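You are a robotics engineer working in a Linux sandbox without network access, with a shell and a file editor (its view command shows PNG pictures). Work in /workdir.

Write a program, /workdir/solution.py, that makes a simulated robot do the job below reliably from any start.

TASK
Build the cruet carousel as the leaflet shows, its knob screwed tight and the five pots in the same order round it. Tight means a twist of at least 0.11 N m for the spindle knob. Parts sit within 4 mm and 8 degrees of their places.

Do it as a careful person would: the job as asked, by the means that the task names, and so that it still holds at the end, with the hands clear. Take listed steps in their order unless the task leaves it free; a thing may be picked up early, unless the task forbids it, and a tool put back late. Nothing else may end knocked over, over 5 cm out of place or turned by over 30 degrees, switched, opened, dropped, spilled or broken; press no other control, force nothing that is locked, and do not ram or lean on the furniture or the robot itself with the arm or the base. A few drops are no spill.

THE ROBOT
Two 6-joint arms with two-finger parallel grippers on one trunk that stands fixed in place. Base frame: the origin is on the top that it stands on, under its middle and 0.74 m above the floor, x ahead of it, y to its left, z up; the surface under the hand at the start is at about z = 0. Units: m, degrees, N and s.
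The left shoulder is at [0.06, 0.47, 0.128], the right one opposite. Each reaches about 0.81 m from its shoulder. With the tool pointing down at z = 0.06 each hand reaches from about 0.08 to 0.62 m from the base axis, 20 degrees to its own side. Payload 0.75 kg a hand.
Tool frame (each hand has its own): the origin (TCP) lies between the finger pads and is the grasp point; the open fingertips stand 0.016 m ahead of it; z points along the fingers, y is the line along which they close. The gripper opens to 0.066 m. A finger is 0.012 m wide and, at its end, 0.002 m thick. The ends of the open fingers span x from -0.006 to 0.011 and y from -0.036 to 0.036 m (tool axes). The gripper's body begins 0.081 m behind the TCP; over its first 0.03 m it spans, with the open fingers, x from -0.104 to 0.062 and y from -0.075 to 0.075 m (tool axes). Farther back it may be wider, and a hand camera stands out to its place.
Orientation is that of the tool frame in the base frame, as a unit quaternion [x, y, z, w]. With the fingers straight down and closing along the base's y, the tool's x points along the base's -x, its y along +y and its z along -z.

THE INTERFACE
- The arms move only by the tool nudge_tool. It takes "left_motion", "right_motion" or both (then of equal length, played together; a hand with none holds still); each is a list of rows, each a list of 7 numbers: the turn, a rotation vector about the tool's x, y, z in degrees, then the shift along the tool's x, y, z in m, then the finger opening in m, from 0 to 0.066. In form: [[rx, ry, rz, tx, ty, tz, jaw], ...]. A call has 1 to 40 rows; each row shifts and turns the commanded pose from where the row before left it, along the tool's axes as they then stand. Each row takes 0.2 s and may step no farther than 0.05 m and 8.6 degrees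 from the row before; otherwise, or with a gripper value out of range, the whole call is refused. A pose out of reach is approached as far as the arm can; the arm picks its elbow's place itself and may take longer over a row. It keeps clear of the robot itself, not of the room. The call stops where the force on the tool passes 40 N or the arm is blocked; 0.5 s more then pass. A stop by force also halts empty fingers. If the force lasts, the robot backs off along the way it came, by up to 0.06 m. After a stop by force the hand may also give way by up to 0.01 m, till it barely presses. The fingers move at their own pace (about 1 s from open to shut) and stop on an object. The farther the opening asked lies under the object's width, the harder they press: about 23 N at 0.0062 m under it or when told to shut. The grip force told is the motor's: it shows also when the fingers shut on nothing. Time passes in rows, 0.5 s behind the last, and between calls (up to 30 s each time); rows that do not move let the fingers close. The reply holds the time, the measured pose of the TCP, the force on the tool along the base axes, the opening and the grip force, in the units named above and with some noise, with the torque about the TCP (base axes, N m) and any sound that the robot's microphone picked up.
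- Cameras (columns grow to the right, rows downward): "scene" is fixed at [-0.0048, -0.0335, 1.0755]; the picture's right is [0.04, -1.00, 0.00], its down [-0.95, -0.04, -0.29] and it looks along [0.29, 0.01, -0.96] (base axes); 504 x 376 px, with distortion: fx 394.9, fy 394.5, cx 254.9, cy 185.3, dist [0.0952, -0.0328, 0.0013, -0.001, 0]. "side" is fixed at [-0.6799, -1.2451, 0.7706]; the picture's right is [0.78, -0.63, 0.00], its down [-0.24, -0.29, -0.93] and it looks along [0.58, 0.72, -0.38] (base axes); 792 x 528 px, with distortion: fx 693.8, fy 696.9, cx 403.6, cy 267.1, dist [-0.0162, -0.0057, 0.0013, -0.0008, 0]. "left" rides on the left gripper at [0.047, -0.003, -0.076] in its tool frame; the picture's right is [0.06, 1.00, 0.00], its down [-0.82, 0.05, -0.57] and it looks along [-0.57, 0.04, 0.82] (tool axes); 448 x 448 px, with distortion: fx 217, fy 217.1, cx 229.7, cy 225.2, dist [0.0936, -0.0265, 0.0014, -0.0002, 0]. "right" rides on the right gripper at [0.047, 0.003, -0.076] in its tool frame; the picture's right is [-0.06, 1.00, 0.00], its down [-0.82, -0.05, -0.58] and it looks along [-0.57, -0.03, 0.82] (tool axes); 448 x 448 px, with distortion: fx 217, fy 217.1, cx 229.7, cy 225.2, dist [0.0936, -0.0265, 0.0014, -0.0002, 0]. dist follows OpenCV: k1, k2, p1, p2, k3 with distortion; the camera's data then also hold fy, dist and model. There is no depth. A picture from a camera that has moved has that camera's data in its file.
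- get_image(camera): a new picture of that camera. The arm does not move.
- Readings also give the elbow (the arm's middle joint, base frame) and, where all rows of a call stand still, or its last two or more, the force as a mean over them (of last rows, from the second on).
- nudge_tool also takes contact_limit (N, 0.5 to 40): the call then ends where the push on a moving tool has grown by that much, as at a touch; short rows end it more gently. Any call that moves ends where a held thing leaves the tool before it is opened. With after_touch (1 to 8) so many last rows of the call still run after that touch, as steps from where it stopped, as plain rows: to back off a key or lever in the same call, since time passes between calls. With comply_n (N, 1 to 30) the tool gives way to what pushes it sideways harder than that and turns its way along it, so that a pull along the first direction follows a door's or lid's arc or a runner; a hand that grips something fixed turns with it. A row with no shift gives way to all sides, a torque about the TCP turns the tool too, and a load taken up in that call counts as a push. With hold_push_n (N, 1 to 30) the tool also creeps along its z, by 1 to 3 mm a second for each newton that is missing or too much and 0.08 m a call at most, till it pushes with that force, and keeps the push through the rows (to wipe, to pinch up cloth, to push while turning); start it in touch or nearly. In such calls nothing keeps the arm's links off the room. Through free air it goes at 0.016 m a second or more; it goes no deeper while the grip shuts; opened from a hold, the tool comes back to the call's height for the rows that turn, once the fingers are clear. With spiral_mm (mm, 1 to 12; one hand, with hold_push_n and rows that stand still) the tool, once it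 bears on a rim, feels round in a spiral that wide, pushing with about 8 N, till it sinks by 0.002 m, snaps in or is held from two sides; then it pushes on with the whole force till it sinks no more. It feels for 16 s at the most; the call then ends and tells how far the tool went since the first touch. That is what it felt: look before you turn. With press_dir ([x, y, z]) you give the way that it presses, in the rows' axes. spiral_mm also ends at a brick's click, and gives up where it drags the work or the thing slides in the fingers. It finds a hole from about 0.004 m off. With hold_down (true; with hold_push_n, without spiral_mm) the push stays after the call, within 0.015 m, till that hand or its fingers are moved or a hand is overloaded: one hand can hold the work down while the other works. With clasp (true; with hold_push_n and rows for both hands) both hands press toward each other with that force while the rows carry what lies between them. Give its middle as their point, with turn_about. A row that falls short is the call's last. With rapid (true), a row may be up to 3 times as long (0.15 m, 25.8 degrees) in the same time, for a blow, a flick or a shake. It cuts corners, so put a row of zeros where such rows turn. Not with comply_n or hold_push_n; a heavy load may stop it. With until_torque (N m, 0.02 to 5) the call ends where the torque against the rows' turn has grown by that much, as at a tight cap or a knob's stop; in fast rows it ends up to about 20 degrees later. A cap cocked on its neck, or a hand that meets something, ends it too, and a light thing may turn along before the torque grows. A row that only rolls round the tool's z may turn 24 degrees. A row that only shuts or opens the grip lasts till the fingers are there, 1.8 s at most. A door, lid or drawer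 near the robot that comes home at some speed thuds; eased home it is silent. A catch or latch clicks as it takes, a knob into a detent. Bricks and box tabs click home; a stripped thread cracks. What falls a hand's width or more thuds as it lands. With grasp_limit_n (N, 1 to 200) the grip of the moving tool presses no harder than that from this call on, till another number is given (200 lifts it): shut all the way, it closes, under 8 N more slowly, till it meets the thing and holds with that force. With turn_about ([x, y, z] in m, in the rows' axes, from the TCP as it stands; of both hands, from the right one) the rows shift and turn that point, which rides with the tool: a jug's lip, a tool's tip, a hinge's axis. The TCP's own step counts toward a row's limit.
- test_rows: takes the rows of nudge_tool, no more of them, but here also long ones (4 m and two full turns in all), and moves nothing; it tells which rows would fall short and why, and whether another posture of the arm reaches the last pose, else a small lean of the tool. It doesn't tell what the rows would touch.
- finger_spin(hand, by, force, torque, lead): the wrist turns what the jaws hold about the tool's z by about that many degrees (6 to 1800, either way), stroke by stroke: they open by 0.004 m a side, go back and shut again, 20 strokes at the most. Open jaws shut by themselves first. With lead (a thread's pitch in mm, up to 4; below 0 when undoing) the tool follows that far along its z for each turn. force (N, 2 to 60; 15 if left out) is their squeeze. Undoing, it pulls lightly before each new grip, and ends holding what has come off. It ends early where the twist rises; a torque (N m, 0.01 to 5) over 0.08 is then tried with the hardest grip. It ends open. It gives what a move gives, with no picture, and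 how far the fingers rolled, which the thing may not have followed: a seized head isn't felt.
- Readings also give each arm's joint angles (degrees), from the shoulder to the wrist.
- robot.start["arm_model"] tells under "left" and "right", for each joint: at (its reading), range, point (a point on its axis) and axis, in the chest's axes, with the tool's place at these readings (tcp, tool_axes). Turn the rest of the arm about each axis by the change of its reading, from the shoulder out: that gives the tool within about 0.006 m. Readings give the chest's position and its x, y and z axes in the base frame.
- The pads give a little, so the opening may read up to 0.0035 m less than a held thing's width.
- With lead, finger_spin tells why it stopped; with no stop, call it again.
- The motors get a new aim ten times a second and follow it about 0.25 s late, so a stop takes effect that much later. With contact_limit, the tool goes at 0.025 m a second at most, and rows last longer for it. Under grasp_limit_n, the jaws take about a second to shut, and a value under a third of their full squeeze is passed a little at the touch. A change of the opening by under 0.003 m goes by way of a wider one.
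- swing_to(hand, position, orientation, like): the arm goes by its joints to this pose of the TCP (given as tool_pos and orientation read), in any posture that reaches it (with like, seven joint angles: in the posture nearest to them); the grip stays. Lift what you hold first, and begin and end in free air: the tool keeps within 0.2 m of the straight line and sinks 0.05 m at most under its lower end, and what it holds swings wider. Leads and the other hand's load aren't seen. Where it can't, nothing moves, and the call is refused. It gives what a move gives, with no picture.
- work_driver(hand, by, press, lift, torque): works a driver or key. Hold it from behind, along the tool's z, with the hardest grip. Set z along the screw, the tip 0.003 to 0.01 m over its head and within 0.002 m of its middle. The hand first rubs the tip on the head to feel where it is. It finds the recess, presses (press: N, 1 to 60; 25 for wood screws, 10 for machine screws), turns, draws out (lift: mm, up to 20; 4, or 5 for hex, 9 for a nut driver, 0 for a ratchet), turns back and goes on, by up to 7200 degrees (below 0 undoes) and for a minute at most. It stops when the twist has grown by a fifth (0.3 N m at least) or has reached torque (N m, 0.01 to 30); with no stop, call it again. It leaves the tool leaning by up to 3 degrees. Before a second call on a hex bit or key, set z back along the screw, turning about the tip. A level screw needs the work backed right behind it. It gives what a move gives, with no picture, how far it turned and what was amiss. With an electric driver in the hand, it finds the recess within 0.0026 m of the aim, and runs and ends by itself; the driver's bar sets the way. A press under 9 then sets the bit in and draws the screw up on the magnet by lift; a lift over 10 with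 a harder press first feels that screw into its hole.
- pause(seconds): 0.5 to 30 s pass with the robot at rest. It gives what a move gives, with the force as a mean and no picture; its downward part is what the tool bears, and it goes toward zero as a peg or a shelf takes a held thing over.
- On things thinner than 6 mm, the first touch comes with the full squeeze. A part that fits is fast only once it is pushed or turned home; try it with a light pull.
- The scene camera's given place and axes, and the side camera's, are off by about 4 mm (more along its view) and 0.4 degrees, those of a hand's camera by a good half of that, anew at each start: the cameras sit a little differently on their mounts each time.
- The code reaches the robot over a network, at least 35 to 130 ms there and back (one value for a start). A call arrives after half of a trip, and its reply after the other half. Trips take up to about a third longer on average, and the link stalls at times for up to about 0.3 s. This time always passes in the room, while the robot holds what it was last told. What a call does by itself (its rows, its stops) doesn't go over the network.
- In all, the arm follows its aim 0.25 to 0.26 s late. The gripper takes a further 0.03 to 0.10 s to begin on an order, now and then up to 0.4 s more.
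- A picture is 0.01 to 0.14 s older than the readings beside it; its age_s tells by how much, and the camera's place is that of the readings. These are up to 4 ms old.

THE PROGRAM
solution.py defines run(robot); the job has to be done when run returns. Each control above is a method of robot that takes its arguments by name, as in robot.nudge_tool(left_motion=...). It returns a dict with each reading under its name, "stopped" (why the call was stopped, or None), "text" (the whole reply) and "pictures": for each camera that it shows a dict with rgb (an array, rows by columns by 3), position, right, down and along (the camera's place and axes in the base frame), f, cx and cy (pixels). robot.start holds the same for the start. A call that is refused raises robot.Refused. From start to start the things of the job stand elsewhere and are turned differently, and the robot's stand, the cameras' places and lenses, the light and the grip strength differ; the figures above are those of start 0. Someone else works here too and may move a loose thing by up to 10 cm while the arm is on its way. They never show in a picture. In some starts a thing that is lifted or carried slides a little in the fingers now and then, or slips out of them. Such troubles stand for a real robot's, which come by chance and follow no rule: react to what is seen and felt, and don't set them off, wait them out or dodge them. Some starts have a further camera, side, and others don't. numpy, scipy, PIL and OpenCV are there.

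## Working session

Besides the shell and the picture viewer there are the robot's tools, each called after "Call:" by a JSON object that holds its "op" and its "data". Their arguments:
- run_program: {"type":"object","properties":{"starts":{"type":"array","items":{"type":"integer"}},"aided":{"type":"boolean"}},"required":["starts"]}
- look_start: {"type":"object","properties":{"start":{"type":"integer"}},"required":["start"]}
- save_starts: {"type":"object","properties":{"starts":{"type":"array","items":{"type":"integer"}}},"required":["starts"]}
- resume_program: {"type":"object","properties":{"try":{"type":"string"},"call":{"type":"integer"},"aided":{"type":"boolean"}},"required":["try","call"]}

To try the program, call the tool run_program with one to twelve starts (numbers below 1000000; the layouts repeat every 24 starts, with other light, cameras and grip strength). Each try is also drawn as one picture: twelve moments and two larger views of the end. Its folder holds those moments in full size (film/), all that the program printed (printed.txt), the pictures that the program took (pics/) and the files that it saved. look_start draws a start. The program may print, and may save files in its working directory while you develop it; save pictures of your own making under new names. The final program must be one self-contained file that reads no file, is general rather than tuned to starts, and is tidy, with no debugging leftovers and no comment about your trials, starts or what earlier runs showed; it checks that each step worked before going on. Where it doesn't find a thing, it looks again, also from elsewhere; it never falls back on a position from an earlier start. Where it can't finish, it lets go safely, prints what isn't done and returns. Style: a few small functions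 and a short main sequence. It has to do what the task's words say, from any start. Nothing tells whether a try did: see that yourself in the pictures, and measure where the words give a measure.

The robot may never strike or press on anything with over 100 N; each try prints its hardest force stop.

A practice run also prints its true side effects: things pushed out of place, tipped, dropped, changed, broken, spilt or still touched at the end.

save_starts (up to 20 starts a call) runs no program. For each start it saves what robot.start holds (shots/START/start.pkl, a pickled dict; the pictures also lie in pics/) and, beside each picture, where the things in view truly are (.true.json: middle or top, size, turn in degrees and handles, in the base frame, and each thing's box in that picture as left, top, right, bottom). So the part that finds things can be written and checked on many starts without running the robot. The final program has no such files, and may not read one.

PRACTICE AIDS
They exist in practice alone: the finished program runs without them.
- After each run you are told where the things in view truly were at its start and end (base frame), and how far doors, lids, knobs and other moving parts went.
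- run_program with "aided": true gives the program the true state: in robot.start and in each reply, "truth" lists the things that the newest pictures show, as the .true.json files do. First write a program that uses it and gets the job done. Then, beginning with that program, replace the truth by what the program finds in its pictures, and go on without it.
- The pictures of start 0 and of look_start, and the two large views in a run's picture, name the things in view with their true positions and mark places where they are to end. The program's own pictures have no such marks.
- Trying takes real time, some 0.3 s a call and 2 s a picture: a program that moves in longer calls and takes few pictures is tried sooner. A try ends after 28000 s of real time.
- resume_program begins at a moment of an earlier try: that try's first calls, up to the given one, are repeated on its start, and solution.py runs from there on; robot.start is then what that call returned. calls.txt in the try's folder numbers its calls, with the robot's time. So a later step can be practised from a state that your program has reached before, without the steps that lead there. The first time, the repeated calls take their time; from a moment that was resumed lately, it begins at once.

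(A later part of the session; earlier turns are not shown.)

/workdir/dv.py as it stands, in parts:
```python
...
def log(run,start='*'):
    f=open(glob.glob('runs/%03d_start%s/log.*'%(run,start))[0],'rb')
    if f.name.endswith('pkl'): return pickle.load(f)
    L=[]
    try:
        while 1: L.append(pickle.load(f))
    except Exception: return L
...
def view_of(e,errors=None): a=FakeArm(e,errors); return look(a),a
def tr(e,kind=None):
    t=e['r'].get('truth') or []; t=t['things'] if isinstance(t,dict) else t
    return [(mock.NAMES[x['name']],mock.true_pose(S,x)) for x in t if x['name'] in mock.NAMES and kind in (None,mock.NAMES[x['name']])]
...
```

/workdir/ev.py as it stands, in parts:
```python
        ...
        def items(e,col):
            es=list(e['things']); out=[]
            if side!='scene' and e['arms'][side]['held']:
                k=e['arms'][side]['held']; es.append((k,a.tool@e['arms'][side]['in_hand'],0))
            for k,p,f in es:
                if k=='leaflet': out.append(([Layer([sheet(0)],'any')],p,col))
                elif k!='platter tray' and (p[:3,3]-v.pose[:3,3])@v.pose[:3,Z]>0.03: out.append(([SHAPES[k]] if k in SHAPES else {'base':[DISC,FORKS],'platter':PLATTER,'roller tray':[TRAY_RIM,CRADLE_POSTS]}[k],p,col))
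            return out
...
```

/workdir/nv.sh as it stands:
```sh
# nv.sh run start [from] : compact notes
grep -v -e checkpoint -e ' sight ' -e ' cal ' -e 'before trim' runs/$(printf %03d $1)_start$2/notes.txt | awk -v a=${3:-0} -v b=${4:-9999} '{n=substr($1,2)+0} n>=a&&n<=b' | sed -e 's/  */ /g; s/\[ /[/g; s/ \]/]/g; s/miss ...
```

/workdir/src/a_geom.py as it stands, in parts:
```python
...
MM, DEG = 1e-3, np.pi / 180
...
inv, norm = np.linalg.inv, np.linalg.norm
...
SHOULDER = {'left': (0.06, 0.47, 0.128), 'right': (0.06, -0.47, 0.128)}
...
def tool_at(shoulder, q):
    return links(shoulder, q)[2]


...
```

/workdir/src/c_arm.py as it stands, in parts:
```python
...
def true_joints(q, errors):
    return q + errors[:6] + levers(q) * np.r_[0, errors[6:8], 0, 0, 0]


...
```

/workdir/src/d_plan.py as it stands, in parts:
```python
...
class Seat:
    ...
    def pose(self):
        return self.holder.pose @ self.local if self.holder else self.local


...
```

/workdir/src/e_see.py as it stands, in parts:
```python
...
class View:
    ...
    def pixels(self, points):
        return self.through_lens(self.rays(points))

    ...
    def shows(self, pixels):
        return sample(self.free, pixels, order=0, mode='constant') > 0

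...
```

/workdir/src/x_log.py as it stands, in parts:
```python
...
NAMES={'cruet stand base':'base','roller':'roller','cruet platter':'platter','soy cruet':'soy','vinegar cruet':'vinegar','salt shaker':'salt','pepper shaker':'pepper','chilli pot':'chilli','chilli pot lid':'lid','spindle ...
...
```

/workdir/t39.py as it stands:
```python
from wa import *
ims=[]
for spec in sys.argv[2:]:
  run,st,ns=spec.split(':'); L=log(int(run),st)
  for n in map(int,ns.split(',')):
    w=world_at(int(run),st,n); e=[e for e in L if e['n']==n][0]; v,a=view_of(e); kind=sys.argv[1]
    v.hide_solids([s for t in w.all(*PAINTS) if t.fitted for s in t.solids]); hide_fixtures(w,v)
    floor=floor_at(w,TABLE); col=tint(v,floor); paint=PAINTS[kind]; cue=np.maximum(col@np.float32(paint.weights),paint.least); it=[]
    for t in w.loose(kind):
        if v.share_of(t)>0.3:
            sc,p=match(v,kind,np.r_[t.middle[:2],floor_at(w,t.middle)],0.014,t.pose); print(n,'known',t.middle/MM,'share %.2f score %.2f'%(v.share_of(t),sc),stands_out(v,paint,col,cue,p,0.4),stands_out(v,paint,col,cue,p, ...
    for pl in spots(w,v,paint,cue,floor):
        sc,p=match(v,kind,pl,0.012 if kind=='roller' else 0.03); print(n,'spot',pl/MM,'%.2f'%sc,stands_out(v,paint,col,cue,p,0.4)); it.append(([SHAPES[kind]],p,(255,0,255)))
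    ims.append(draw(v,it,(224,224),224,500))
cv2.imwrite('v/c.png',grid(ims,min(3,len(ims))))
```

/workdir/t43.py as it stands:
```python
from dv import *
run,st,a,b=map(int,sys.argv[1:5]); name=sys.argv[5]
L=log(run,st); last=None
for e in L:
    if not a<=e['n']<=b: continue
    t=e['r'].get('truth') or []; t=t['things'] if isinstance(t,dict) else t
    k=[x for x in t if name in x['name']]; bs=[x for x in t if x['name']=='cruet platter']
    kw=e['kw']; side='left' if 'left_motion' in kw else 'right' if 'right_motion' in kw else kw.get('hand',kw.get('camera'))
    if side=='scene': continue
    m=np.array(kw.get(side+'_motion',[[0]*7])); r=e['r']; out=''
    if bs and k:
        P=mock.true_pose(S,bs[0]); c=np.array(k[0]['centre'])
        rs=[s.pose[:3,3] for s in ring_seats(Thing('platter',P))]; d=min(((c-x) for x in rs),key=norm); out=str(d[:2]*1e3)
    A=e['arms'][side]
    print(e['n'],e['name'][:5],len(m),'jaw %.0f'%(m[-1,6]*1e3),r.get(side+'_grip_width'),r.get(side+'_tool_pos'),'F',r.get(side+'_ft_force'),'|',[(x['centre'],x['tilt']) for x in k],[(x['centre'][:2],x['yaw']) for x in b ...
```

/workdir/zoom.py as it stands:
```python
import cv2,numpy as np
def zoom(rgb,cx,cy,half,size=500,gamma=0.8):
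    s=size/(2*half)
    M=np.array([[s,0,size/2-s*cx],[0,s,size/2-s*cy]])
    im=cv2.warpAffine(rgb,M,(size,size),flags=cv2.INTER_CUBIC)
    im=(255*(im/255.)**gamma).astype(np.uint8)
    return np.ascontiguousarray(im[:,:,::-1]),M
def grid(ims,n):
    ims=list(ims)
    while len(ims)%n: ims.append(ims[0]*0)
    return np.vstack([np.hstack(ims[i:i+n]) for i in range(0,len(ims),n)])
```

View /workdir/v/c.png

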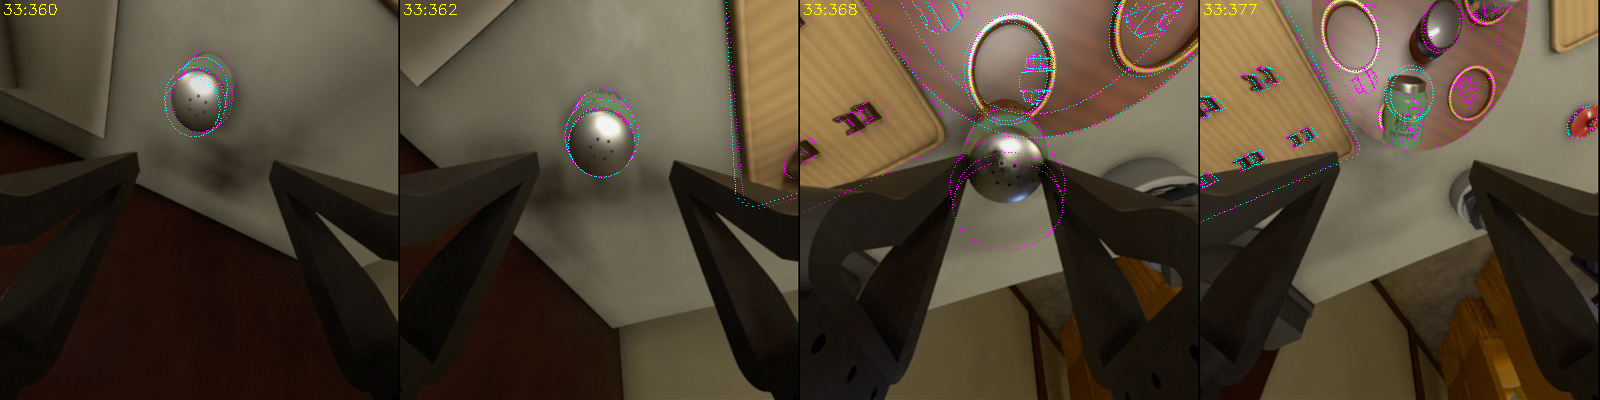

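```bash
cd /workdir && cat > t51.py <<'E'
from dv import *
import re
tot={}
for d in sorted(glob.glob('runs/0%s_start*'%sys.argv[1])):
  run,st=int(d[5:8]),d.split('start')[1]
  try: L=log(run,st)
  except Exception: continue
  last=None; carries=0
  for e,nx in zip(L,L[1:]):
    if 'arms' not in e: continue
    for s,a in nx['arms'].items():
      k=e['arms'][s]['held'] or a['held']
      if not k: continue
      t=e['r'].get('truth') or []; t=t['things'] if isinstance(t,dict) else t
      tool=tool_at(SHOULDER[s]+a['errors'][14:],true_joints(a['read'],a['errors']))
      c=[x for x in t if mock.NAMES.get(x['name'])==k]
      if not e['arms'][s]['held']: last=None; carries+=1
      if not c: continue
      x=min(c,key=lambda x:norm(x['centre']-tool[:3,3])); rel=(inv(tool)@np.r_[x['centre'],1])[:3]/MM
      m=e['kw'].get(s+'_motion')
      if last is not None and m is not None and m[-1][6]==0 and norm(rel-last[0])>5 and norm(rel)<300:
        print(run,st,e['n'],k,len(m),'rel',last[0],'->',rel,'width',last[1],a['width'],'tilt',x['tilt'],'z',x['centre'][2],(e['r']['stopped'] or '')[:70])
      last=rel,a['width']
  tot[(run,st)]=carries
  del L
print(tot)
E
python t51.py '2[0-5]' | cut -c1-250
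```

```text
20 24 65 roller 22 rel [ 2.85 -3.88  5.87] -> [6.77 0.91 5.52] width 0.0227 0.0227 tilt 11 z 0.07 
20 24 68 roller 40 rel [7.58 1.35 5.84] -> [-2.71 -1.23  7.67] width 0.0227 0.0227 tilt 10 z 0.099 
20 24 94 roller 37 rel [-1.28  1.88  7.3 ] -> [ 6.25 -2.79  5.71] width 0.0227 0.0227 tilt 10 z 0.076 
20 24 125 roller 23 rel [-2.74  2.27  5.36] -> [-3.71 -2.82  6.48] width 0.0226 0.0226 tilt 4 z 0.068 
20 24 143 roller 40 rel [-2.07  2.99  7.31] -> [3.92 5.73 9.21] width 0.0226 0.0226 tilt 141 z 0.206 
20 24 159 roller 27 rel [ 7.33 -2.2   8.35] -> [-0.87  1.02  6.7 ] width 0.0224 0.0224 tilt 10 z 0.072 
20 24 174 roller 37 rel [ 2.34 -2.72  5.64] -> [4.7  4.12 7.33] width 0.023 0.023 tilt 8 z 0.071 
20 24 216 knob 29 rel [-1.81 -2.72 -0.4 ] -> [ 2.92 -4.53 -2.24] width 0.025 0.0248 tilt 0 z 0.111 
20 24 220 knob 30 rel [-2.26 -2.22 -2.58] -> [ 2.23 -4.82 -2.6 ] width 0.0248 0.0243 tilt 0 z 0.11 
20 24 224 knob 29 rel [-3.34 -2.17 -2.91] -> [ 1.31 -4.72 -2.51] width 0.0242 0.0242 tilt 0 z 0.109 
20 24 228 knob 29 rel [-3.9 -1.9 -2.3] -> [ 4.01  2.74 -1.81] width 0.0246 0.0246 tilt 0 z 0.108 stopped in row 18 (right hand): the torque grew by the amount asked; t
20 24 267 vinegar 24 rel [-2.75  5.23  1.96] -> [ 4.61 -2.23  1.91] width 0.0442 0.0442 tilt 0 z 0.126 
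20 24 306 pepper 28 rel [ 3.62 -2.65  8.88] -> [3.06 5.09 9.07] width 0.044 0.044 tilt 0 z 0.118 
20 24 322 salt 26 rel [ 9.54 -2.08 10.74] -> [-0.38 -0.99  9.61] width 0.0443 0.0443 tilt 0 z 0.121 
20 26 54 roller 20 rel [1.4  7.75 7.07] -> [-5.22  2.22  7.32] width 0.0222 0.0222 tilt 17 z 0.075 
20 26 70 roller 23 rel [-3.1  -3.52  6.8 ] -> [ 8.17 -4.53  7.58] width 0.0225 0.0225 tilt 10 z 0.07 
20 26 85 roller 27 rel [-2.37 -0.01  7.88] -> [5.86 5.92 9.22] width 0.0226 0.0226 tilt 18 z 0.07 
20 26 101 roller 24 rel [-1.88 -1.38  5.73] -> [0.54 5.55 7.01] width 0.0231 0.0226 tilt 10 z 0.055 
20 26 115 roller 40 rel [-0.79  5.07  5.86] -> [-0.7  -5.72 -0.16] width 0.0221 0.0198 tilt 20 z 0.14 
21 28 67 roller 19 rel [ -5.43 -12.29   7.63] -> [-10.51  -1.17   7.85] width 0.0226 0.0226 tilt 4 z 0.066 
21 28 86 roller 17 rel [  0.16 -17.94   5.91] -> [ -5.71 -14.62   6.77] width 0.0225 0.0225 tilt 10 z 0.069 
21 28 104 roller 36 rel [ 1.94 17.2   5.  ] -> [ 11.14 -15.38   5.77] width 0.0221 0.0221 tilt 8 z 0.072 
21 28 119 roller 18 rel [-9.61 10.39  6.06] -> [-5.88 13.54  7.65] width 0.0227 0.0227 tilt 11 z 0.068 
21 28 134 roller 36 rel [-11.91  -2.96   5.85] -> [20.05 -2.39  5.09] width 0.0221 0.0221 tilt 10 z 0.071 
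21 28 149 roller 31 rel [-13.68  -0.13   6.19] -> [12.34 14.07  6.78] width 0.0224 0.0224 tilt 11 z 0.07 
21 28 193 knob 29 rel [19.   -1.15  2.14] -> [ 8.22 16.15  0.34] width 0.0253 0.0248 tilt 0 z 0.111 
21 28 197 knob 29 rel [18.58 -1.43  0.34] -> [ 7.02 15.64 -0.13] width 0.0251 0.0246 tilt 0 z 0.11 
21 28 201 knob 29 rel [18.24 -0.55 -0.46] -> [ 7.61 15.99 -0.83] width 0.0246 0.0246 tilt 0 z 0.109 
21 28 205 knob 29 rel [17.58 -0.67 -0.14] -> [ 6.82 15.83 -0.26] width 0.0246 0.0245 tilt 0 z 0.108 
21 28 209 knob 29 rel [17.87 -0.76  0.59] -> [ 6.75 15.85  0.58] width 0.025 0.0246 tilt 0 z 0.107 
21 28 213 knob 29 rel [17.48 -0.81  0.28] -> [15.58 -8.54 -0.13] width 0.0248 0.0248 tilt 0 z 0.107 stopped in row 4 (left hand): the torque grew by the amount asked; the
21 28 246 knob 29 rel [13.89 -0.59 11.3 ] -> [ 3.05 15.3  11.23] width 0.0279 0.0279 tilt 0 z 0.107 
21 28 250 knob 29 rel [14.45 -1.17 15.06] -> [ 3.23 16.03 14.62] width 0.0281 0.0281 tilt 0 z 0.106 
21 28 254 knob 29 rel [15.04 -0.27 16.96] -> [  6.25 -15.01  17.68] width 0.0284 0.0284 tilt 0 z 0.105 stopped in row 8 (left hand): the torque grew by the amount asked; the
21 28 289 soy 26 rel [ -6.81 -16.36   1.83] -> [-9.84 -8.8   3.52] width 0.0444 0.0444 tilt 0 z 0.125 
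21 28 306 pepper 40 rel [ -5.04 -15.88   8.25] -> [ 5.79 16.25  8.9 ] width 0.0441 0.0441 tilt 0 z 0.123 
21 28 325 salt 40 rel [ 13.59 -13.99   7.3 ] -> [-6.71 13.54  7.72] width 0.0441 0.0441 tilt 1 z 0.216 
21 28 344 chilli 32 rel [ -7.4  -10.43  15.04] -> [20.66 -6.53 14.51] width 0.0446 0.0446 tilt 0 z 0.104 
21 28 361 lid 36 rel [ 1.22 -1.51 22.74] -> [ 24.71 -10.     7.87] width 0.0145 0.0146 tilt 3 z 0.141 
21 29 61 roller 30 rel [-4.32 -0.11  6.56] -> [7.82 6.22 5.45] width 0.0223 0.0223 tilt 9 z 0.07 
21 29 76 roller 32 rel [-0.62  4.72  8.4 ] -> [11.88 -1.72  7.94] width 0.0225 0.0226 tilt 8 z 0.074 
21 29 101 roller 33 rel [6.35 8.42 6.72] -> [ 4.18 -6.43  6.66] width 0.0226 0.0225 tilt 7 z 0.072 
21 29 118 roller 23 rel [12.52  0.81  5.85] -> [0.38 8.46 5.23] width 0.0227 0.0226 tilt 75 z 0.073 
21 29 135 roller 24 rel [ 8.94 -9.19 19.3 ] -> [-0.22 -4.19 18.88] width 0.0109 0.0109 tilt 16 z 0.054 
21 29 170 roller 20 rel [-1.97  4.29  5.92] -> [-3.35 -5.22  5.46] width 0.0223 0.0223 tilt 7 z 0.068 
21 29 223 roller 31 rel [0.36 6.99 7.48] -> [ 3.86 -6.54  8.05] width 0.0228 0.0228 tilt 2 z 0.07 
21 29 243 roller 32 rel [12.36 -3.46  7.81] -> [-3.3   4.3   8.62] width 0.0227 0.0227 tilt 11 z 0.071 
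21 29 267 roller 31 rel [11.69 -2.54  8.14] -> [-4.61  3.79  8.36] width 0.0228 0.0228 tilt 20 z 0.071 
21 29 296 platter 2 rel [ 0.48  6.94 11.24] -> [5.7  6.01 5.75] width 0.0308 0.0302 tilt 0 z 0.067 stopped in row 2 (right hand): it sank and bears again, or is held fro
21 29 309 knob 21 rel [-1.8   6.07 10.48] -> [-6.98  6.89  9.11] width 0.0282 0.0282 tilt 0 z 0.146 
21 29 316 knob 29 rel [ 3.37 -8.17  6.94] -> [10.86 -1.37  5.19] width 0.0272 0.0268 tilt 0 z 0.111 
21 29 320 knob 29 rel [ 3.09 -7.5   5.19] -> [ 9.85 -1.98  4.12] width 0.0267 0.0267 tilt 0 z 0.11 
21 29 324 knob 29 rel [ 1.35 -8.41  4.98] -> [ 8.81 -1.95  5.17] width 0.0268 0.0268 tilt 0 z 0.109 
21 29 328 knob 29 rel [ 1.24 -8.44  3.41] -> [ 7.63 -1.66  3.27] width 0.0264 0.0263 tilt 0 z 0.108 
21 29 332 knob 29 rel [ 1.38 -7.52  4.43] -> [ 7.93 -1.41  4.12] width 0.0265 0.0265 tilt 0 z 0.107 
21 29 336 knob 29 rel [ 1.44 -7.93  5.03] -> [ 7.89 -1.36  3.8 ] width 0.0267 0.0266 tilt 0 z 0.107 
21 29 340 knob 29 rel [ 1.09 -7.73  5.8 ] -> [ 7.56 -2.28  5.38] width 0.0271 0.0268 tilt 0 z 0.106 
21 29 344 knob 29 rel [-0.93 -8.28  7.46] -> [-7.62  4.79  6.91] width 0.0282 0.0277 tilt 0 z 0.105 stopped in row 15 (right hand): the torque grew by the amount asked; t
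21 29 421 soy 29 rel [ 9.44 -6.99 -0.69] -> [ 9.79  2.01 -3.63] width 0.0443 0.0443 tilt 1 z 0.122 
21 29 436 pepper 38 rel [ 6.04 -4.47 12.7 ] -> [-6.75  5.91  8.34] width 0.0443 0.0443 tilt 1 z 0.114 
21 29 453 salt 38 rel [ 9.87 -6.   10.66] -> [-0.81 -7.63  7.23] width 0.0444 0.0444 tilt 1 z 0.116 
21 29 469 chilli 26 rel [12.88  0.8  16.81] -> [-2.4   7.18 15.38] width 0.045 0.045 tilt 0 z 0.105 
21 29 484 lid 28 rel [10.01  0.61 14.93] -> [ 4.28  9.5  17.  ] width 0.0143 0.0143 tilt 2 z 0.132 
21 30 60 roller 31 rel [-6.09  6.15  7.31] -> [12.24  0.08  8.45] width 0.0226 0.0225 tilt 9 z 0.069 
21 30 77 roller 27 rel [ 4.43 -9.9   7.3 ] -> [-1.81 -9.19  5.34] width 0.023 0.023 tilt 2 z 0.069 
21 30 111 roller 35 rel [-2.73  8.23  6.85] -> [ 7.99 -9.29  7.36] width 0.0227 0.0227 tilt 10 z 0.071 
21 30 127 roller 34 rel [14.08 -2.46 18.79] -> [-2.38 -8.06 18.94] width 0.0107 0.0107 tilt 1 z 0.053 
21 30 141 roller 20 rel [-3.48  7.7   5.32] -> [6.55 8.23 5.85] width 0.0221 0.0221 tilt 10 z 0.071 
21 30 160 roller 40 rel [9.1 3.5 7.4] -> [-9.41 -1.66  4.68] width 0.0226 0.0224 tilt 9 z 0.074 
21 30 175 roller 29 rel [7.57 8.01 8.59] -> [ 8.07 -8.27  5.87] width 0.0226 0.0226 tilt 8 z 0.073 
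21 30 194 platter 23 rel [7.74 9.17 8.41] -> [0.2  9.6  8.27] width 0.0314 0.0314 tilt 0 z 0.148 
21 30 211 knob 21 rel [ 4.92 10.03  9.27] -> [-2.66  9.89  9.19] width 0.0272 0.0272 tilt 1 z 0.137 
21 30 218 knob 29 rel [-4.11 -8.9   2.49] -> [ 7.05 -6.88  1.13] width 0.0253 0.025 tilt 0 z 0.111 
21 30 222 knob 29 rel [-4.44 -8.92  0.41] -> [ 6.97 -6.72  0.09] width 0.0247 0.0246 tilt 0 z 0.11 
21 30 226 knob 29 rel [-3.73 -9.2  -1.05] -> [ 7.48 -6.81 -1.02] width 0.0244 0.0244 tilt 0 z 0.109 
21 30 230 knob 29 rel [-3.33 -9.13 -1.36] -> [ 4.27  9.57 -0.72] width 0.0245 0.0245 tilt 0 z 0.108 stopped in row 19 (right hand): the torque grew by the amount asked; t
21 30 270 soy 38 rel [13.82 -1.9  -1.09] -> [10.34 -7.89 -3.21] width 0.0445 0.0445 tilt 0 z 0.129 
21 30 288 pepper 23 rel [10.37  5.66  9.9 ] -> [-2.2   9.33  8.56] width 0.0441 0.0441 tilt 0 z 0.117 
21 30 325 salt 39 rel [10.81  0.97  9.72] -> [-7.49 -3.97  6.71] width 0.044 0.044 tilt 0 z 0.117 
21 30 340 chilli 23 rel [11.72 -3.35 15.25] -> [ 6.82  8.35 13.81] width 0.0436 0.0436 tilt 0 z 0.108 
21 30 357 lid 23 rel [-1.36 11.04 16.4 ] -> [ 3.62  9.73 18.49] width 0.0145 0.0145 tilt 3 z 0.132 
25 32 111 roller 38 rel [10.8   2.96 18.3 ] -> [ 3.27 -1.84 17.68] width 0.0107 0.0107 tilt 6 z 0.053 
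25 32 129 roller 27 rel [ 4.96 -3.27  7.49] -> [5.02 3.37 7.97] width 0.0223 0.0223 tilt 10 z 0.07 
25 32 147 roller 40 rel [7.56 2.76 6.3 ] -> [-1.93 -0.21  5.  ] width 0.0227 0.0227 tilt 7 z 0.119 
25 32 163 roller 22 rel [7.19 5.42 6.7 ] -> [0.83 3.9  5.7 ] width 0.0223 0.0223 tilt 10 z 0.069 
25 32 290 soy 32 rel [8.66 1.46 1.34] -> [ 3.   -1.35 -1.22] width 0.0445 0.0445 tilt 1 z 0.127 
25 32 308 pepper 40 rel [7.24 1.03 7.22] -> [-2.24 -0.55  7.63] width 0.0443 0.0443 tilt 0 z 0.114 
25 32 323 salt 35 rel [6.97 0.19 9.5 ] -> [-1.05 -1.96  7.26] width 0.0445 0.0445 tilt 0 z 0.116 
25 32 339 chilli 28 rel [ 8.44 -1.07 16.15] -> [ 2.07  4.16 15.68] width 0.0451 0.0451 tilt 0 z 0.106 
25 32 368 lid 30 rel [ 5.02 -3.11 15.85] -> [ 4.49  4.13 16.62] width 0.0142 0.0142 tilt 0 z 0.133 
25 33 82 roller 25 rel [-0.36  3.52  7.52] -> [ 5.97 -0.33  6.59] width 0.0228 0.0228 tilt 9 z 0.07 
25 33 97 roller 29 rel [ 5.5  -1.49  7.36] -> [-2.82  2.45  6.87] width 0.0223 0.0223 tilt 11 z 0.071 
25 33 164 roller 25 rel [5.85 2.36 7.71] -> [-1.35 -2.01  6.1 ] width 0.0226 0.0226 tilt 9 z 0.072 
25 33 188 roller 31 rel [ 6.26 -1.48  6.  ] -> [-3.77  2.72  6.1 ] width 0.0223 0.0223 tilt 19 z 0.07 
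25 33 209 platter 28 rel [ 3.19  9.3  10.75] -> [-2.09 -2.28 12.23] width 0.0311 0.031 tilt 0 z 0.146 
25 33 334 vinegar 31 rel [4.34 3.67 0.35] -> [-0.03  6.27 -3.11] width 0.0442 0.0442 tilt 0 z 0.126 
25 33 366 pepper 40 rel [-3.07  3.75  7.78] -> [ 5.91 -3.2  39.86] width 0.044 0.0366 tilt 0 z 0.149 
25 33 369 pepper 7 rel [ 3.4  -4.38 40.31] -> [-15.16  -5.52  33.16] width 0.0366 0.0367 tilt 46 z 0.089 
25 33 373 pepper 6 rel [-14.29  -4.97  34.  ] -> [-20.55  -4.79  26.74] width 0.0368 0.0367 tilt 63 z 0.085 stopped in row 6 (left hand): the force on the tool passed its limit a
25 34 79 roller 29 rel [ 8.2  -6.49  6.91] -> [-3.13  0.34  8.01] width 0.0223 0.0223 tilt 7 z 0.071 
25 34 97 roller 26 rel [-6.07  2.69  8.25] -> [5.96 6.86 9.11] width 0.0226 0.0226 tilt 8 z 0.069 
25 34 126 roller 40 rel [ 8.39 -3.84  7.05] -> [-1.15  6.18  6.73] width 0.0224 0.0223 tilt 72 z 0.072 
25 34 160 roller 40 rel [ 7.11 -5.82 11.04] -> [ 1.02  7.95 10.69] width 0.0229 0.0229 tilt 41 z 0.144 
25 34 161 roller 17 rel [ 1.02  7.95 10.69] -> [ 9.7   0.3  12.47] width 0.0229 0.0229 tilt 13 z 0.071 
25 34 180 roller 31 rel [-5.5   3.48  6.68] -> [ 5.65 -6.58  7.94] width 0.0226 0.0226 tilt 9 z 0.069 
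25 34 313 soy 33 rel [-6.12 -0.26  4.75] -> [-3.66  5.08  4.36] width 0.0442 0.0442 tilt 0 z 0.12 
25 34 328 pepper 33 rel [-4.65  5.4   8.28] -> [  7.24 -18.87  70.97] width 0.0443 0.0 tilt 0 z 0.032 stopped in row 11 (left hand): the held thing left the tool; the comma
25 34 340 pepper 36 rel [-2.23  6.44  9.98] -> [ 4.35 -7.15  9.06] width 0.044 0.044 tilt 0 z 0.116 
25 34 357 salt 34 rel [-6.54  3.06  8.59] -> [8.92 1.65 8.88] width 0.044 0.044 tilt 0 z 0.113 
25 34 374 chilli 27 rel [-6.39  5.51 12.23] -> [-7.02 -5.39 12.03] width 0.0437 0.0437 tilt 0 z 0.104 
25 34 391 lid 24 rel [ 1.61 -3.04 19.75] -> [ 6.5  -7.3  20.19] width 0.0141 0.0141 tilt 0 z 0.13 
25 35 88 roller 26 rel [4.08 4.16 5.31] -> [ 3.63 -4.1   6.96] width 0.0226 0.0225 tilt 9 z 0.073 
25 35 119 roller 40 rel [-2.51 -1.81  6.66] -> [6.15 0.29 7.36] width 0.0225 0.0225 tilt 8 z 0.121 
25 35 137 roller 31 rel [ 5.91 -0.33  6.7 ] -> [-0.7  -4.09  4.96] width 0.0226 0.0215 tilt 9 z 0.071 
25 35 152 roller 29 rel [6.32 0.98 8.75] -> [-2.52  3.93  9.64] width 0.0225 0.0225 tilt 9 z 0.069 
25 35 175 roller 40 rel [-2.46  3.82  6.17] -> [ 2.74 -4.51  8.13] width 0.0224 0.0224 tilt 12 z 0.194 
25 35 205 roller 31 rel [ 7.79  3.29 19.23] -> [ 1.75 -4.55 21.67] width 0.0112 0.0111 tilt 8 z 0.048 
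25 35 243 platter 2 rel [ 1.23  3.46 10.87] -> [5.02 4.78 4.54] width 0.0315 0.0305 tilt 0 z 0.067 
25 35 376 soy 36 rel [ 2.82  6.49 -1.4 ] -> [ 3.21 -3.86  0.4 ] width 0.0441 0.0441 tilt 1 z 0.124 
25 35 408 salt 40 rel [1.98 4.96 9.05] -> [-2.59 -3.06  9.86] width 0.0443 0.0443 tilt 1 z 0.126 
25 35 441 lid 26 rel [ 8.67  3.23 15.39] -> [12.29  5.15 25.24] width 0.0145 0.0139 tilt 3 z 0.126 
25 36 133 roller 40 rel [2.03 1.82 8.69] -> [ 2.91 -4.75  7.31] width 0.0229 0.0229 tilt 2 z 0.165 
25 36 171 roller 35 rel [ 4.47 -0.56  6.03] -> [-0.49  1.97  7.01] width 0.0225 0.0225 tilt 11 z 0.072 
25 36 186 roller 40 rel [5.37 3.54 6.61] -> [-1.25 -0.86  8.07] width 0.0225 0.0225 tilt 9 z 0.071 
25 36 340 vinegar 29 rel [ 0.19  2.89 -0.44] -> [ 6.3  -0.13 -0.77] width 0.0445 0.0445 tilt 0 z 0.127 
25 36 357 soy 35 rel [2.82 1.5  2.65] -> [ 5.69 -3.64  3.21] width 0.0442 0.0442 tilt 1 z 0.125 
25 36 374 pepper 32 rel [3.07 0.09 9.18] -> [-2.32  2.88  9.55] width 0.0442 0.0442 tilt 0 z 0.116 
25 36 391 salt 36 rel [3.7  1.94 8.91] -> [-2.51 -2.03  9.26] width 0.0442 0.0442 tilt 0 z 0.117 
25 36 408 chilli 31 rel [ 4.12 -1.94 14.83] -> [ 0.43  3.22 15.32] width 0.0439 0.0439 tilt 1 z 0.107 
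25 39 89 roller 23 rel [ 7.26 -3.16  5.57] -> [-1.22 -1.73  6.11] width 0.0225 0.0225 tilt 12 z 0.07 
25 39 121 roller 21 rel [-0.88 -3.38  6.64] -> [ 6.   -5.35  6.88] width 0.0228 0.0228 tilt 9 z 0.073 
25 39 136 roller 40 rel [ 2.39 -5.61  5.84] -> [5.46 5.01 6.34] width 0.0219 0.0219 tilt 9 z 0.086 
25 39 162 roller 40 rel [2.92 4.78 6.78] -> [ 9.32 -0.13  7.56] width 0.0226 0.0226 tilt 13 z 0.102 
25 39 320 soy 38 rel [ 0.41 -3.72  1.52] -> [3.6  4.48 1.61] width 0.044 0.044 tilt 0 z 0.078 
25 39 360 platter 2 rel [11.21 -3.07  8.32] -> [14.81 -2.57  3.38] width 0.0314 0.03 tilt 0 z 0.067 
25 39 373 knob 35 rel [ 5.85 -1.75  8.63] -> [-1.18  2.66  7.49] width 0.0281 0.0281 tilt 2 z 0.042 
25 39 399 knob 24 rel [-4.55  3.27  6.46] -> [-7.81 -3.06  7.6 ] width 0.0269 0.0269 tilt 0 z 0.139 
25 39 620 pepper 36 rel [-4.61  1.48  7.39] -> [ 4.23 -2.22 11.39] width 0.0445 0.0445 tilt 0 z 0.111 
25 39 638 salt 40 rel [ 1.48 -6.43  8.54] -> [5.9  3.9  7.48] width 0.0442 0.0442 tilt 0 z 0.206 
25 39 657 chilli 20 rel [-0.17 -3.8  14.81] -> [ 6.08 -6.09 15.18] width 0.0441 0.0441 tilt 0 z 0.106 
25 39 673 lid 30 rel [-1.72  0.49 16.59] -> [ 2.62 -6.06 16.68] width 0.0145 0.0145 tilt 1 z 0.133 
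25 41 58 roller 31 rel [0.07 3.41 7.23] -> [6.79 0.51 7.74] width 0.0225 0.0225 tilt 10 z 0.067 
25 41 92 roller 25 rel [ 5.39 -4.27  6.89] -> [4.83 1.67 4.27] width 0.0228 0.0228 tilt 136 z 0.071 
25 41 125 roller 24 rel [ 2.57 -4.91  8.83] -> [-0.64 -1.15  7.49] width 0.0226 0.0226 tilt 9 z 0.073 
25 43 97 roller 19 rel [5.31 2.44 2.27] -> [ 4.04 -2.56  1.12] width 0.0202 0.0202 tilt 56 z 0.06 
25 43 162 roller 27 rel [ 3.01  1.56 13.09] -> [-3.29 -1.72 11.54] width 0.0227 0.0227 tilt 18 z 0.071 
25 46 98 roller 39 rel [9.81 1.76 8.66] -> [-2.34 -2.88  9.87] width 0.0227 0.0227 tilt 161 z 0.068 
25 46 118 roller 30 rel [-1.15 -3.31  7.12] -> [5.5  8.04 7.54] width 0.0225 0.0225 tilt 8 z 0.069 
25 46 135 roller 21 rel [ 3.2  -3.09  7.45] -> [-2.4  -6.08  8.53] width 0.0224 0.0224 tilt 11 z 0.078 
25 46 150 roller 28 rel [-1.56  0.34  5.84] -> [9.53 1.35 6.36] width 0.0219 0.0219 tilt 10 z 0.071 
25 49 85 roller 36 rel [-12.84   4.1    2.77] -> [16.8   9.11  7.78] width 0.0225 0.0225 tilt 9 z 0.069 
25 49 102 roller 30 rel [-2.86 19.2   5.36] -> [18.65 -4.73  8.52] width 0.0225 0.0225 tilt 10 z 0.066 
25 49 118 roller 17 rel [ -1.61 -14.6    7.12] -> [-11.36 -11.13   5.76] width 0.0226 0.0226 tilt 17 z 0.07 
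25 49 134 roller 31 rel [18.51 -5.12 17.02] -> [-13.23  -5.23  20.49] width 0.0106 0.0106 tilt 5 z 0.051 
25 49 148 roller 35 rel [ 1.85 17.07  7.59] -> [  3.74 -16.27   9.48] width 0.0227 0.0227 tilt 9 z 0.069 
25 49 182 roller 30 rel [  5.78 -11.95   6.78] -> [-12.74   5.96   5.76] width 0.023 0.0229 tilt 10 z 0.072 
25 49 200 platter 21 rel [14.02  7.74 10.58] -> [ 8.94 15.72  9.67] width 0.0304 0.0306 tilt 0 z 0.148 
25 49 301 soy 24 rel [15.28 -8.86 -1.18] -> [  9.53 -17.81  -0.53] width 0.0442 0.0442 tilt 1 z 0.13 
25 49 325 pepper 28 rel [11.02  3.15  9.07] -> [-0.54 15.65  8.31] width 0.0446 0.0446 tilt 0 z 0.116 
25 49 346 salt 30 rel [  7.45 -14.2    8.86] -> [-13.74   0.25   7.39] width 0.0447 0.0447 tilt 0 z 0.117 
25 49 367 chilli 23 rel [11.43 -4.71 15.77] -> [ 8.06 14.22 15.1 ] width 0.0438 0.0438 tilt 0 z 0.108 
25 49 396 chilli 10 rel [10.49 18.79  6.38] -> [24.06  7.07 -0.22] width 0.044 0.044 tilt 2 z 0.107 
25 49 414 lid 27 rel [-6.56  5.9  19.31] -> [13.88 16.75 16.35] width 0.0145 0.0145 tilt 1 z 0.134 
25 51 64 roller 40 rel [ 1.54 -1.27  6.56] -> [ 8.22 -2.64  6.35] width 0.0227 0.0227 tilt 9 z 0.166 
25 51 104 roller 28 rel [6.92 1.81 6.73] -> [ 1.56 -4.79  6.57] width 0.0226 0.0226 tilt 111 z 0.072 
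25 51 140 roller 37 rel [-1.9  -1.19  6.9 ] -> [5.04 2.75 5.73] width 0.0227 0.0227 tilt 16 z 0.069 
25 51 228 roller 32 rel [ 8.92 -0.08  7.35] -> [0.86 3.53 6.71] width 0.0227 0.0227 tilt 36 z 0.072 
25 51 265 roller 40 rel [5.   4.53 7.11] -> [-3.31 -1.73  6.24] width 0.0227 0.0227 tilt 10 z 0.088 
25 62 126 roller 21 rel [-0.07  2.86  7.72] -> [8.38 1.91 7.95] width 0.0227 0.0227 tilt 10 z 0.071 
25 62 142 roller 28 rel [ 6.41  4.63 16.8 ] -> [12.65  3.74 20.03] width 0.0108 0.0108 tilt 170 z 0.051 
25 62 157 roller 40 rel [ 3.18 -6.45  5.38] -> [5.91 5.62 6.25] width 0.0224 0.0223 tilt 161 z 0.07 
25 62 161 roller 4 rel [6.21 5.07 6.02] -> [ 4.61  5.37 -1.13] width 0.0223 0.0193 tilt 140 z 0.048 
25 62 165 roller 27 rel [ 4.94  4.99 -1.88] -> [-0.63 -5.74 -0.92] width 0.0192 0.0192 tilt 145 z 0.081 
25 62 182 roller 31 rel [ 1.73  2.74 20.32] -> [ 8.99  5.78 21.21] width 0.0106 0.0106 tilt 1 z 0.049 
25 62 213 roller 36 rel [3.05 1.68 8.04] -> [ 4.51 -3.69  8.68] width 0.0227 0.0227 tilt 9 z 0.071 
25 62 228 roller 23 rel [-2.87  5.63  9.64] -> [-0.8  -3.99 10.02] width 0.0226 0.0226 tilt 11 z 0.072 
25 62 254 platter 2 rel [-2.62 -3.65 10.69] -> [ 2.02 -2.8   4.85] width 0.0313 0.0304 tilt 0 z 0.067 
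25 62 397 soy 29 rel [ 2.38 -0.01  0.03] -> [3.56 8.96 0.89] width 0.0444 0.0444 tilt 1 z 0.122 
25 62 414 pepper 28 rel [2.07 2.79 8.48] -> [-4.31 -3.15  8.53] width 0.0444 0.0444 tilt 1 z 0.114 
25 62 429 salt 30 rel [-0.15  2.11 10.28] -> [ 6.16 -2.35 11.03] width 0.0443 0.0443 tilt 0 z 0.115 
25 62 446 chilli 31 rel [ 2.51  0.19 13.9 ] -> [-5.23  0.97 13.5 ] width 0.0442 0.0442 tilt 0 z 0.112 
25 62 524 lid 26 rel [ 1.51  4.41 18.54] -> [ 1.5  -3.85 20.69] width 0.0142 0.0142 tilt 0 z 0.131 
{(20, '119'): 8, (20, '24'): 15, (20, '26'): 5, (21, '28'): 14, (21, '29'): 18, (21, '30'): 17, (23, '26'): 1, (24, '26'): 1, (25, '32'): 15, (25, '33'): 12, (25, '34'): 16, (25, '35'): 16, (25, '36'): 17, (25, '39'): 16, (25, '41'): 7, (25, '43'): 7
```

```bash
cd /workdir && python - <<'E'
from dv import *
for st,a in ((33,377),(51,0)):
    L=log(25,st); out=[]
    kind='pepper' if st==33 else 'vinegar'
    for e in L:
        if e['name']=='get_image' and e['kw']['camera']!='scene' and e['n']>=(a or 430):
            v,_=view_of(e); t=tr(e,kind)
            if t:
                p=t[0][1]; px=v.pixels(p[:3,3]); d=norm(p[:3,3]-v.pose[:3,3])
                if v.shows(px[None])[0] and d<0.33: out.append((e['n'],round(float(d),2)))
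    print(st,out[:14])
E
grep -e TROUBLE -e SPOIL -e askew -e seated runs/025_start51/notes.txt | tail -7 | cut -c1-150
```

```text
33 [(377, 0.24), (379, 0.29), (411, 0.3), (413, 0.28), (435, 0.29), (466, 0.28), (469, 0.23), (479, 0.26), (489, 0.25), (491, 0.18), (516, 0.3), (549, 0.33), (579, 0.21), (602, 0.31)]
51 [(437, 0.31), (460, 0.29), (491, 0.19), (497, 0.33), (499, 0.21), (501, 0.17), (522, 0.31), (544, 0.25), (579, 0.31), (598, 0.26), (616, 0.2), (618, 0.29), (621, 0.28), (647, 0.32)]
#387 askew 0.4813 0.6822 [-10.1   13.5  142.67][-0.87 -3.69  4.78]
#387 seated vinegar 0.6822 [-10.1   13.5  142.67][-0.87 -3.69  4.78] 12.81
#387 TROUBLE the vinegar does not sit in its place
#389 TROUBLE the vinegar is not where it was
#501 TROUBLE the vinegar is not where it was
#676 TROUBLE no loose vinegar was found
#853 TROUBLE the vinegar is not where it was
```

```bash
cd /workdir && python t39.py pepper 25:33:377,469,491 && cp v/c.png v/a.png && python t39.py vinegar 25:51:389,491,499 && python -c "
import cv2,numpy as np
cv2.imwrite('v/c.png',np.vstack([cv2.imread('v/a.png'),cv2.imread('v/c.png')]))"; python t43.py 25 51 385 390 vinegar | cut -c1-220
```

```text
377 known [197.06  63.99  76.2 ] share 0.80 score 0.39 False True
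377 spot [177.   81.   49.7] 0.41 False
469 spot [168.   99.   49.7] 0.30 True
491 spot [156.   81.   49.7] 0.30 True
491 spot [120.  39.   0.] 0.26 False
389 known [427.8    4.67  83.73] share 0.65 score 0.64 True True
389 spot [468. -27.   0.] 0.35 False
389 spot [435.    3.   49.7] 0.29 False
491 spot [ 486.   -150.      4.86] 0.29 True
491 spot [447. -36.   0.] 0.26 True
499 known [425.81   8.33  79.38] share 0.75 score 0.48 True True
499 spot [468. -21.   0.] 0.37 False
499 spot [438.    6.   49.7] 0.48 True
385 nudge 5 jaw 57 0.0573 [0.4151, 0.0167, 0.1506] F [3.9, -5.3, -3.1] | [([0.425, 0.01, 0.097], 14)] [([0.365, 0.048], -52.0)] [-2.18  3.94]
386 nudge 2 jaw 66 0.0659 [0.4168, 0.0267, 0.1928] F [-0.4, -0.9, -5.5] | [([0.425, 0.01, 0.097], 14)] [([0.365, 0.048], -52.0)] [-2.18  3.94]
387 get_i 1 jaw 0 None None F None | [([0.425, 0.01, 0.097], 14)] [([0.365, 0.048], -52.0)] [-2.18  3.94]
388 nudge 3 jaw 66 0.0659 [0.4024, 0.0422, 0.2409] F [0.3, 0.0, -6.2] | [([0.425, 0.01, 0.097], 14)] [([0.365, 0.048], -52.0)] [-2.18  3.94]
389 get_i 1 jaw 0 None None F None | [([0.425, 0.01, 0.097], 14)] [([0.365, 0.048], -52.0)] [-2.18  3.94]
390 nudge 5 jaw 66 0.0659 [0.2458, 0.0525, 0.2382] F [6.9, -12.3, 4.0] | [([0.425, 0.01, 0.097], 14)] [([0.365, 0.048], -52.0)] [-2.18  3.94]
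```

View /workdir/v/c.png

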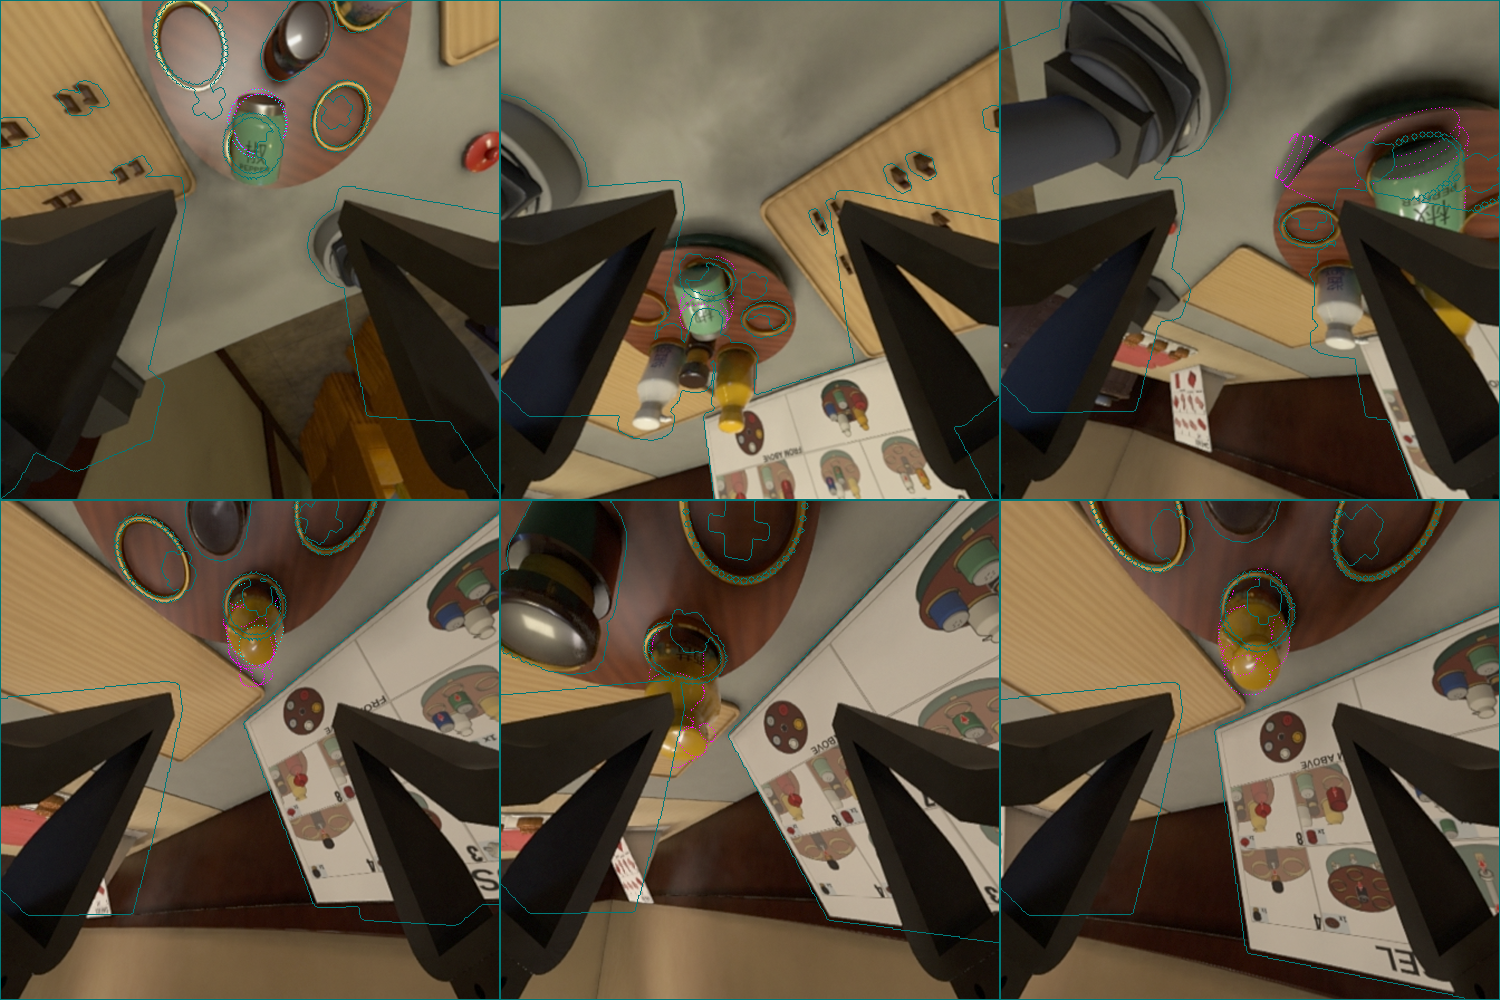

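```bash
cd /workdir && grep -e TROUBLE -e SPOIL -e askew -e 'seated [vspcl]' runs/025_start49/notes.txt | cut -c1-120 | sed 's/  */ /g'; python t43.py 25 49 328 336 pepper | cut -c1-200 | tail -5; cat t44.py | head -5; sh nv.sh 25 62 345 375 | grep -v sweep;  sh nv.sh 25 62 450 485 | grep -v sweep
```

```text
#286 SPOIL 4.729 34.22
#293 askew 0.7301 0.5357 [-14.71 14.25 153.99][ 5.41 -9.31 4.58]
#293 seated vinegar 0.7301 [ 0.15 -0.15 -3.17][-1.99 2.58 -0.47] 0.2128
#306 SPOIL 6.038 240.9
#316 askew 0.7097 0.5326 [ -1.11 -18.25 -152.28][ 1.93 -9.92 5.12]
#316 seated soy 0.7097 [-0.55 -0.19 0.24][ 0.39 0.94 -0.39] 0.5809
#329 SPOIL 6.956 348.5
#338 askew 0.6989 0.6939 [-12.33 -5.05 2.03][ 0.19 -6.71 4.63]
#338 seated pepper 0.6989 [ 0.17 -0.71 3.65][-3.2 3.42 0.26] 0.7279
#351 SPOIL 5.276 57.24
#359 askew 0.7688 0.6213 [ -9.65 -11.56 -97.2 ][ 0.26 -8.36 4.54]
#359 seated salt 0.7688 [ 0.36 0.06 -2.14][0.31 2.85 0.1 ] 0.3685
#369 SPOIL 5.619 269.9
#377 askew 0.7771 0.9051 [-11.89 7.15 36.41][-3.31 -6.65 5.27]
#377 seated chilli 0.9051 [-11.89 7.15 36.41][-3.31 -6.65 5.27] 13.64
#377 TROUBLE the chilli does not sit in its place
#406 askew 0.8849 0.6979 [ 5.39 12.36 -109.22][-5.35 3.84 4.56]
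#406 seated chilli 0.8849 [-0.21 0.32 -2.55][-1.98 -1.64 -0.08] 0.384
#421 seated lid 0.8034 [ 0.2 2.63 -0.33][-0.68 0.45 0.12] 2.635
#424 seated pepper 0.7628 [-0.16 -0.13 -4.22][-3.62 3.08 0.18] 0.206
#424 seated lid 0.6945 [-1.56 -0.34 3.23][ 0.1 -1.28 -0.26] 1.592
#424 seated soy 0.7451 [-0.24 0.07 0.03][-0.2 2.6 -0.27] 0.2448
#424 seated salt 0.806 [ 0.16 -0.27 -2.37][0.77 1.83 0.07] 0.3154
#424 seated vinegar 0.6268 [-0.19 -0.04 11.91][-3.34 2.81 -0.28] 0.1969
332 nudge 1 jaw 0 0.0446 [0.2871, 0.017, 0.1057] F [-5.5, 13.2, -3.5] | [([0.286, 0.019, 0.099], 0)] [([0.305, -0.048], -52.0)] [ 6.65 -3.48]
333 nudge 4 jaw 0 0.0446 [0.2875, 0.0166, 0.096] F [2.3, -5.8, 17.2] | [([0.287, 0.019, 0.09], 0)] [([0.305, -0.048], -52.0)] [ 7.65 -3.48]
334 nudge 4 jaw 0 0.0446 [0.2876, 0.0164, 0.0958] F [2.5, -4.0, 19.2] | [([0.287, 0.019, 0.089], 1)] [([0.306, -0.048], -52.0)] [ 6.65 -3.48]
335 nudge 1 jaw 58 0.058 [0.2864, 0.017, 0.0861] F [-1.7, 3.8, 3.0] | [([0.281, 0.022, 0.086], 15)] [([0.306, -0.048], -52.0)] [ 0.65 -0.48]
336 nudge 4 jaw 58 0.0575 [0.2893, 0.0207, 0.1431] F [1.4, -1.7, -5.4] | [([0.279, 0.023, 0.085], 10)] [([0.306, -0.048], -52.0)] [-1.35  0.52]
"""t44.py run:st:n:kind ... : raw zoom and overlay of the fit (magenta) on a part"""
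from dv import *
ims=[]
for spec in sys.argv[1:]:
    run,st,n,kind=spec.split(':'); L=log(int(run),st); i=[i for i,e in enumerate(L) if e['n']==int(n)][0]; e,nxt=L[i],L[i+1]
#345 put error [0.21 0. 0.12][-0.01 1.11 1.59]
#349 refit platter 0.9036 280 [0.13 0.27 -0.01][0.37 0.06 -0.87]
#349 askew 0.741 0.6202 [-11.61 10.96 156.89][4.79 -6.78 4.72]
#349 seated vinegar 0.741 [0.05 -0.31 -7.7][-1.02 1.52 -0.37] 0.316
#351 choice soy left 0.8926 0.046 9.976 True
#353 TROUBLE the soy is not where it was
#371 choice soy left 0.8885 0.046 9.919 True
#373 TROUBLE the soy is not where it was
#453 refit platter 0.9429 70 [0.08 0.83 0.16][1.12 -0.14 -0.18]
#453 askew 0.8518 0.7302 [14.52 15.8 -169.][3.14 12.28 4.78]
#453 seated chilli 0.8518 [0.14 0.33 -5.82][-2.02 0.99 -0.13] 0.3554
#456 TROUBLE the lid is not where it was
#459 TROUBLE the lid is not where it was
#480 TROUBLE the lid is not where it was
```

```bash
cd /workdir && grep -h -A1 ' askew ' runs/025_start*/notes.txt | grep -v '^--' | paste - - | sed 's/[][]/ /g' | awk '{printf "%s %.2f off %.1f | ", $13, $3-$4, sqrt($18*$18+$19*$19)} END {print ""}' | fold -w 220; python ev.py 400 224 25:62:351,353,373,456,459,480,482,484
```

```text
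vinegar 0.27 off 1.8 | soy 0.23 off 2.0 | pepper 0.07 off 1.1 | salt 0.12 off 2.0 | chilli 0.09 off 1.7 | vinegar 0.13 off 1.1 | soy 0.23 off 0.2 | vinegar 0.13 off 2.1 | soy 0.13 off 2.3 | pepper 0.15 off 1.5 | salt 0.0
9 off 1.2 | chilli 0.11 off 1.3 | pepper 0.08 off 1.0 | vinegar 0.16 off 2.3 | soy 0.22 off 1.0 | pepper 0.07 off 2.4 | salt 0.10 off 0.6 | chilli 0.16 off 2.0 | vinegar 0.20 off 2.1 | soy 0.23 off 1.8 | pepper 0.17 off 
1.4 | salt 0.13 off 1.0 | chilli 0.08 off 1.9 | pepper 0.04 off 0.2 | vinegar 0.21 off 2.4 | soy 0.24 off 1.4 | pepper 0.14 off 0.7 | salt 0.09 off 1.8 | chilli 0.21 off 1.0 | vinegar 0.19 off 3.3 | soy 0.18 off 1.0 | pe
pper 0.01 off 4.7 | salt 0.15 off 2.9 | chilli -0.13 off 7.4 | chilli 0.19 off 2.6 | vinegar -0.20 off 3.8 | vinegar 0.12 off 1.8 | soy 0.14 off 2.2 | pepper 0.07 off 1.9 | salt 0.10 off 1.8 | chilli 0.12 off 2.2 | peppe
r 0.08 off 1.7 | 
```

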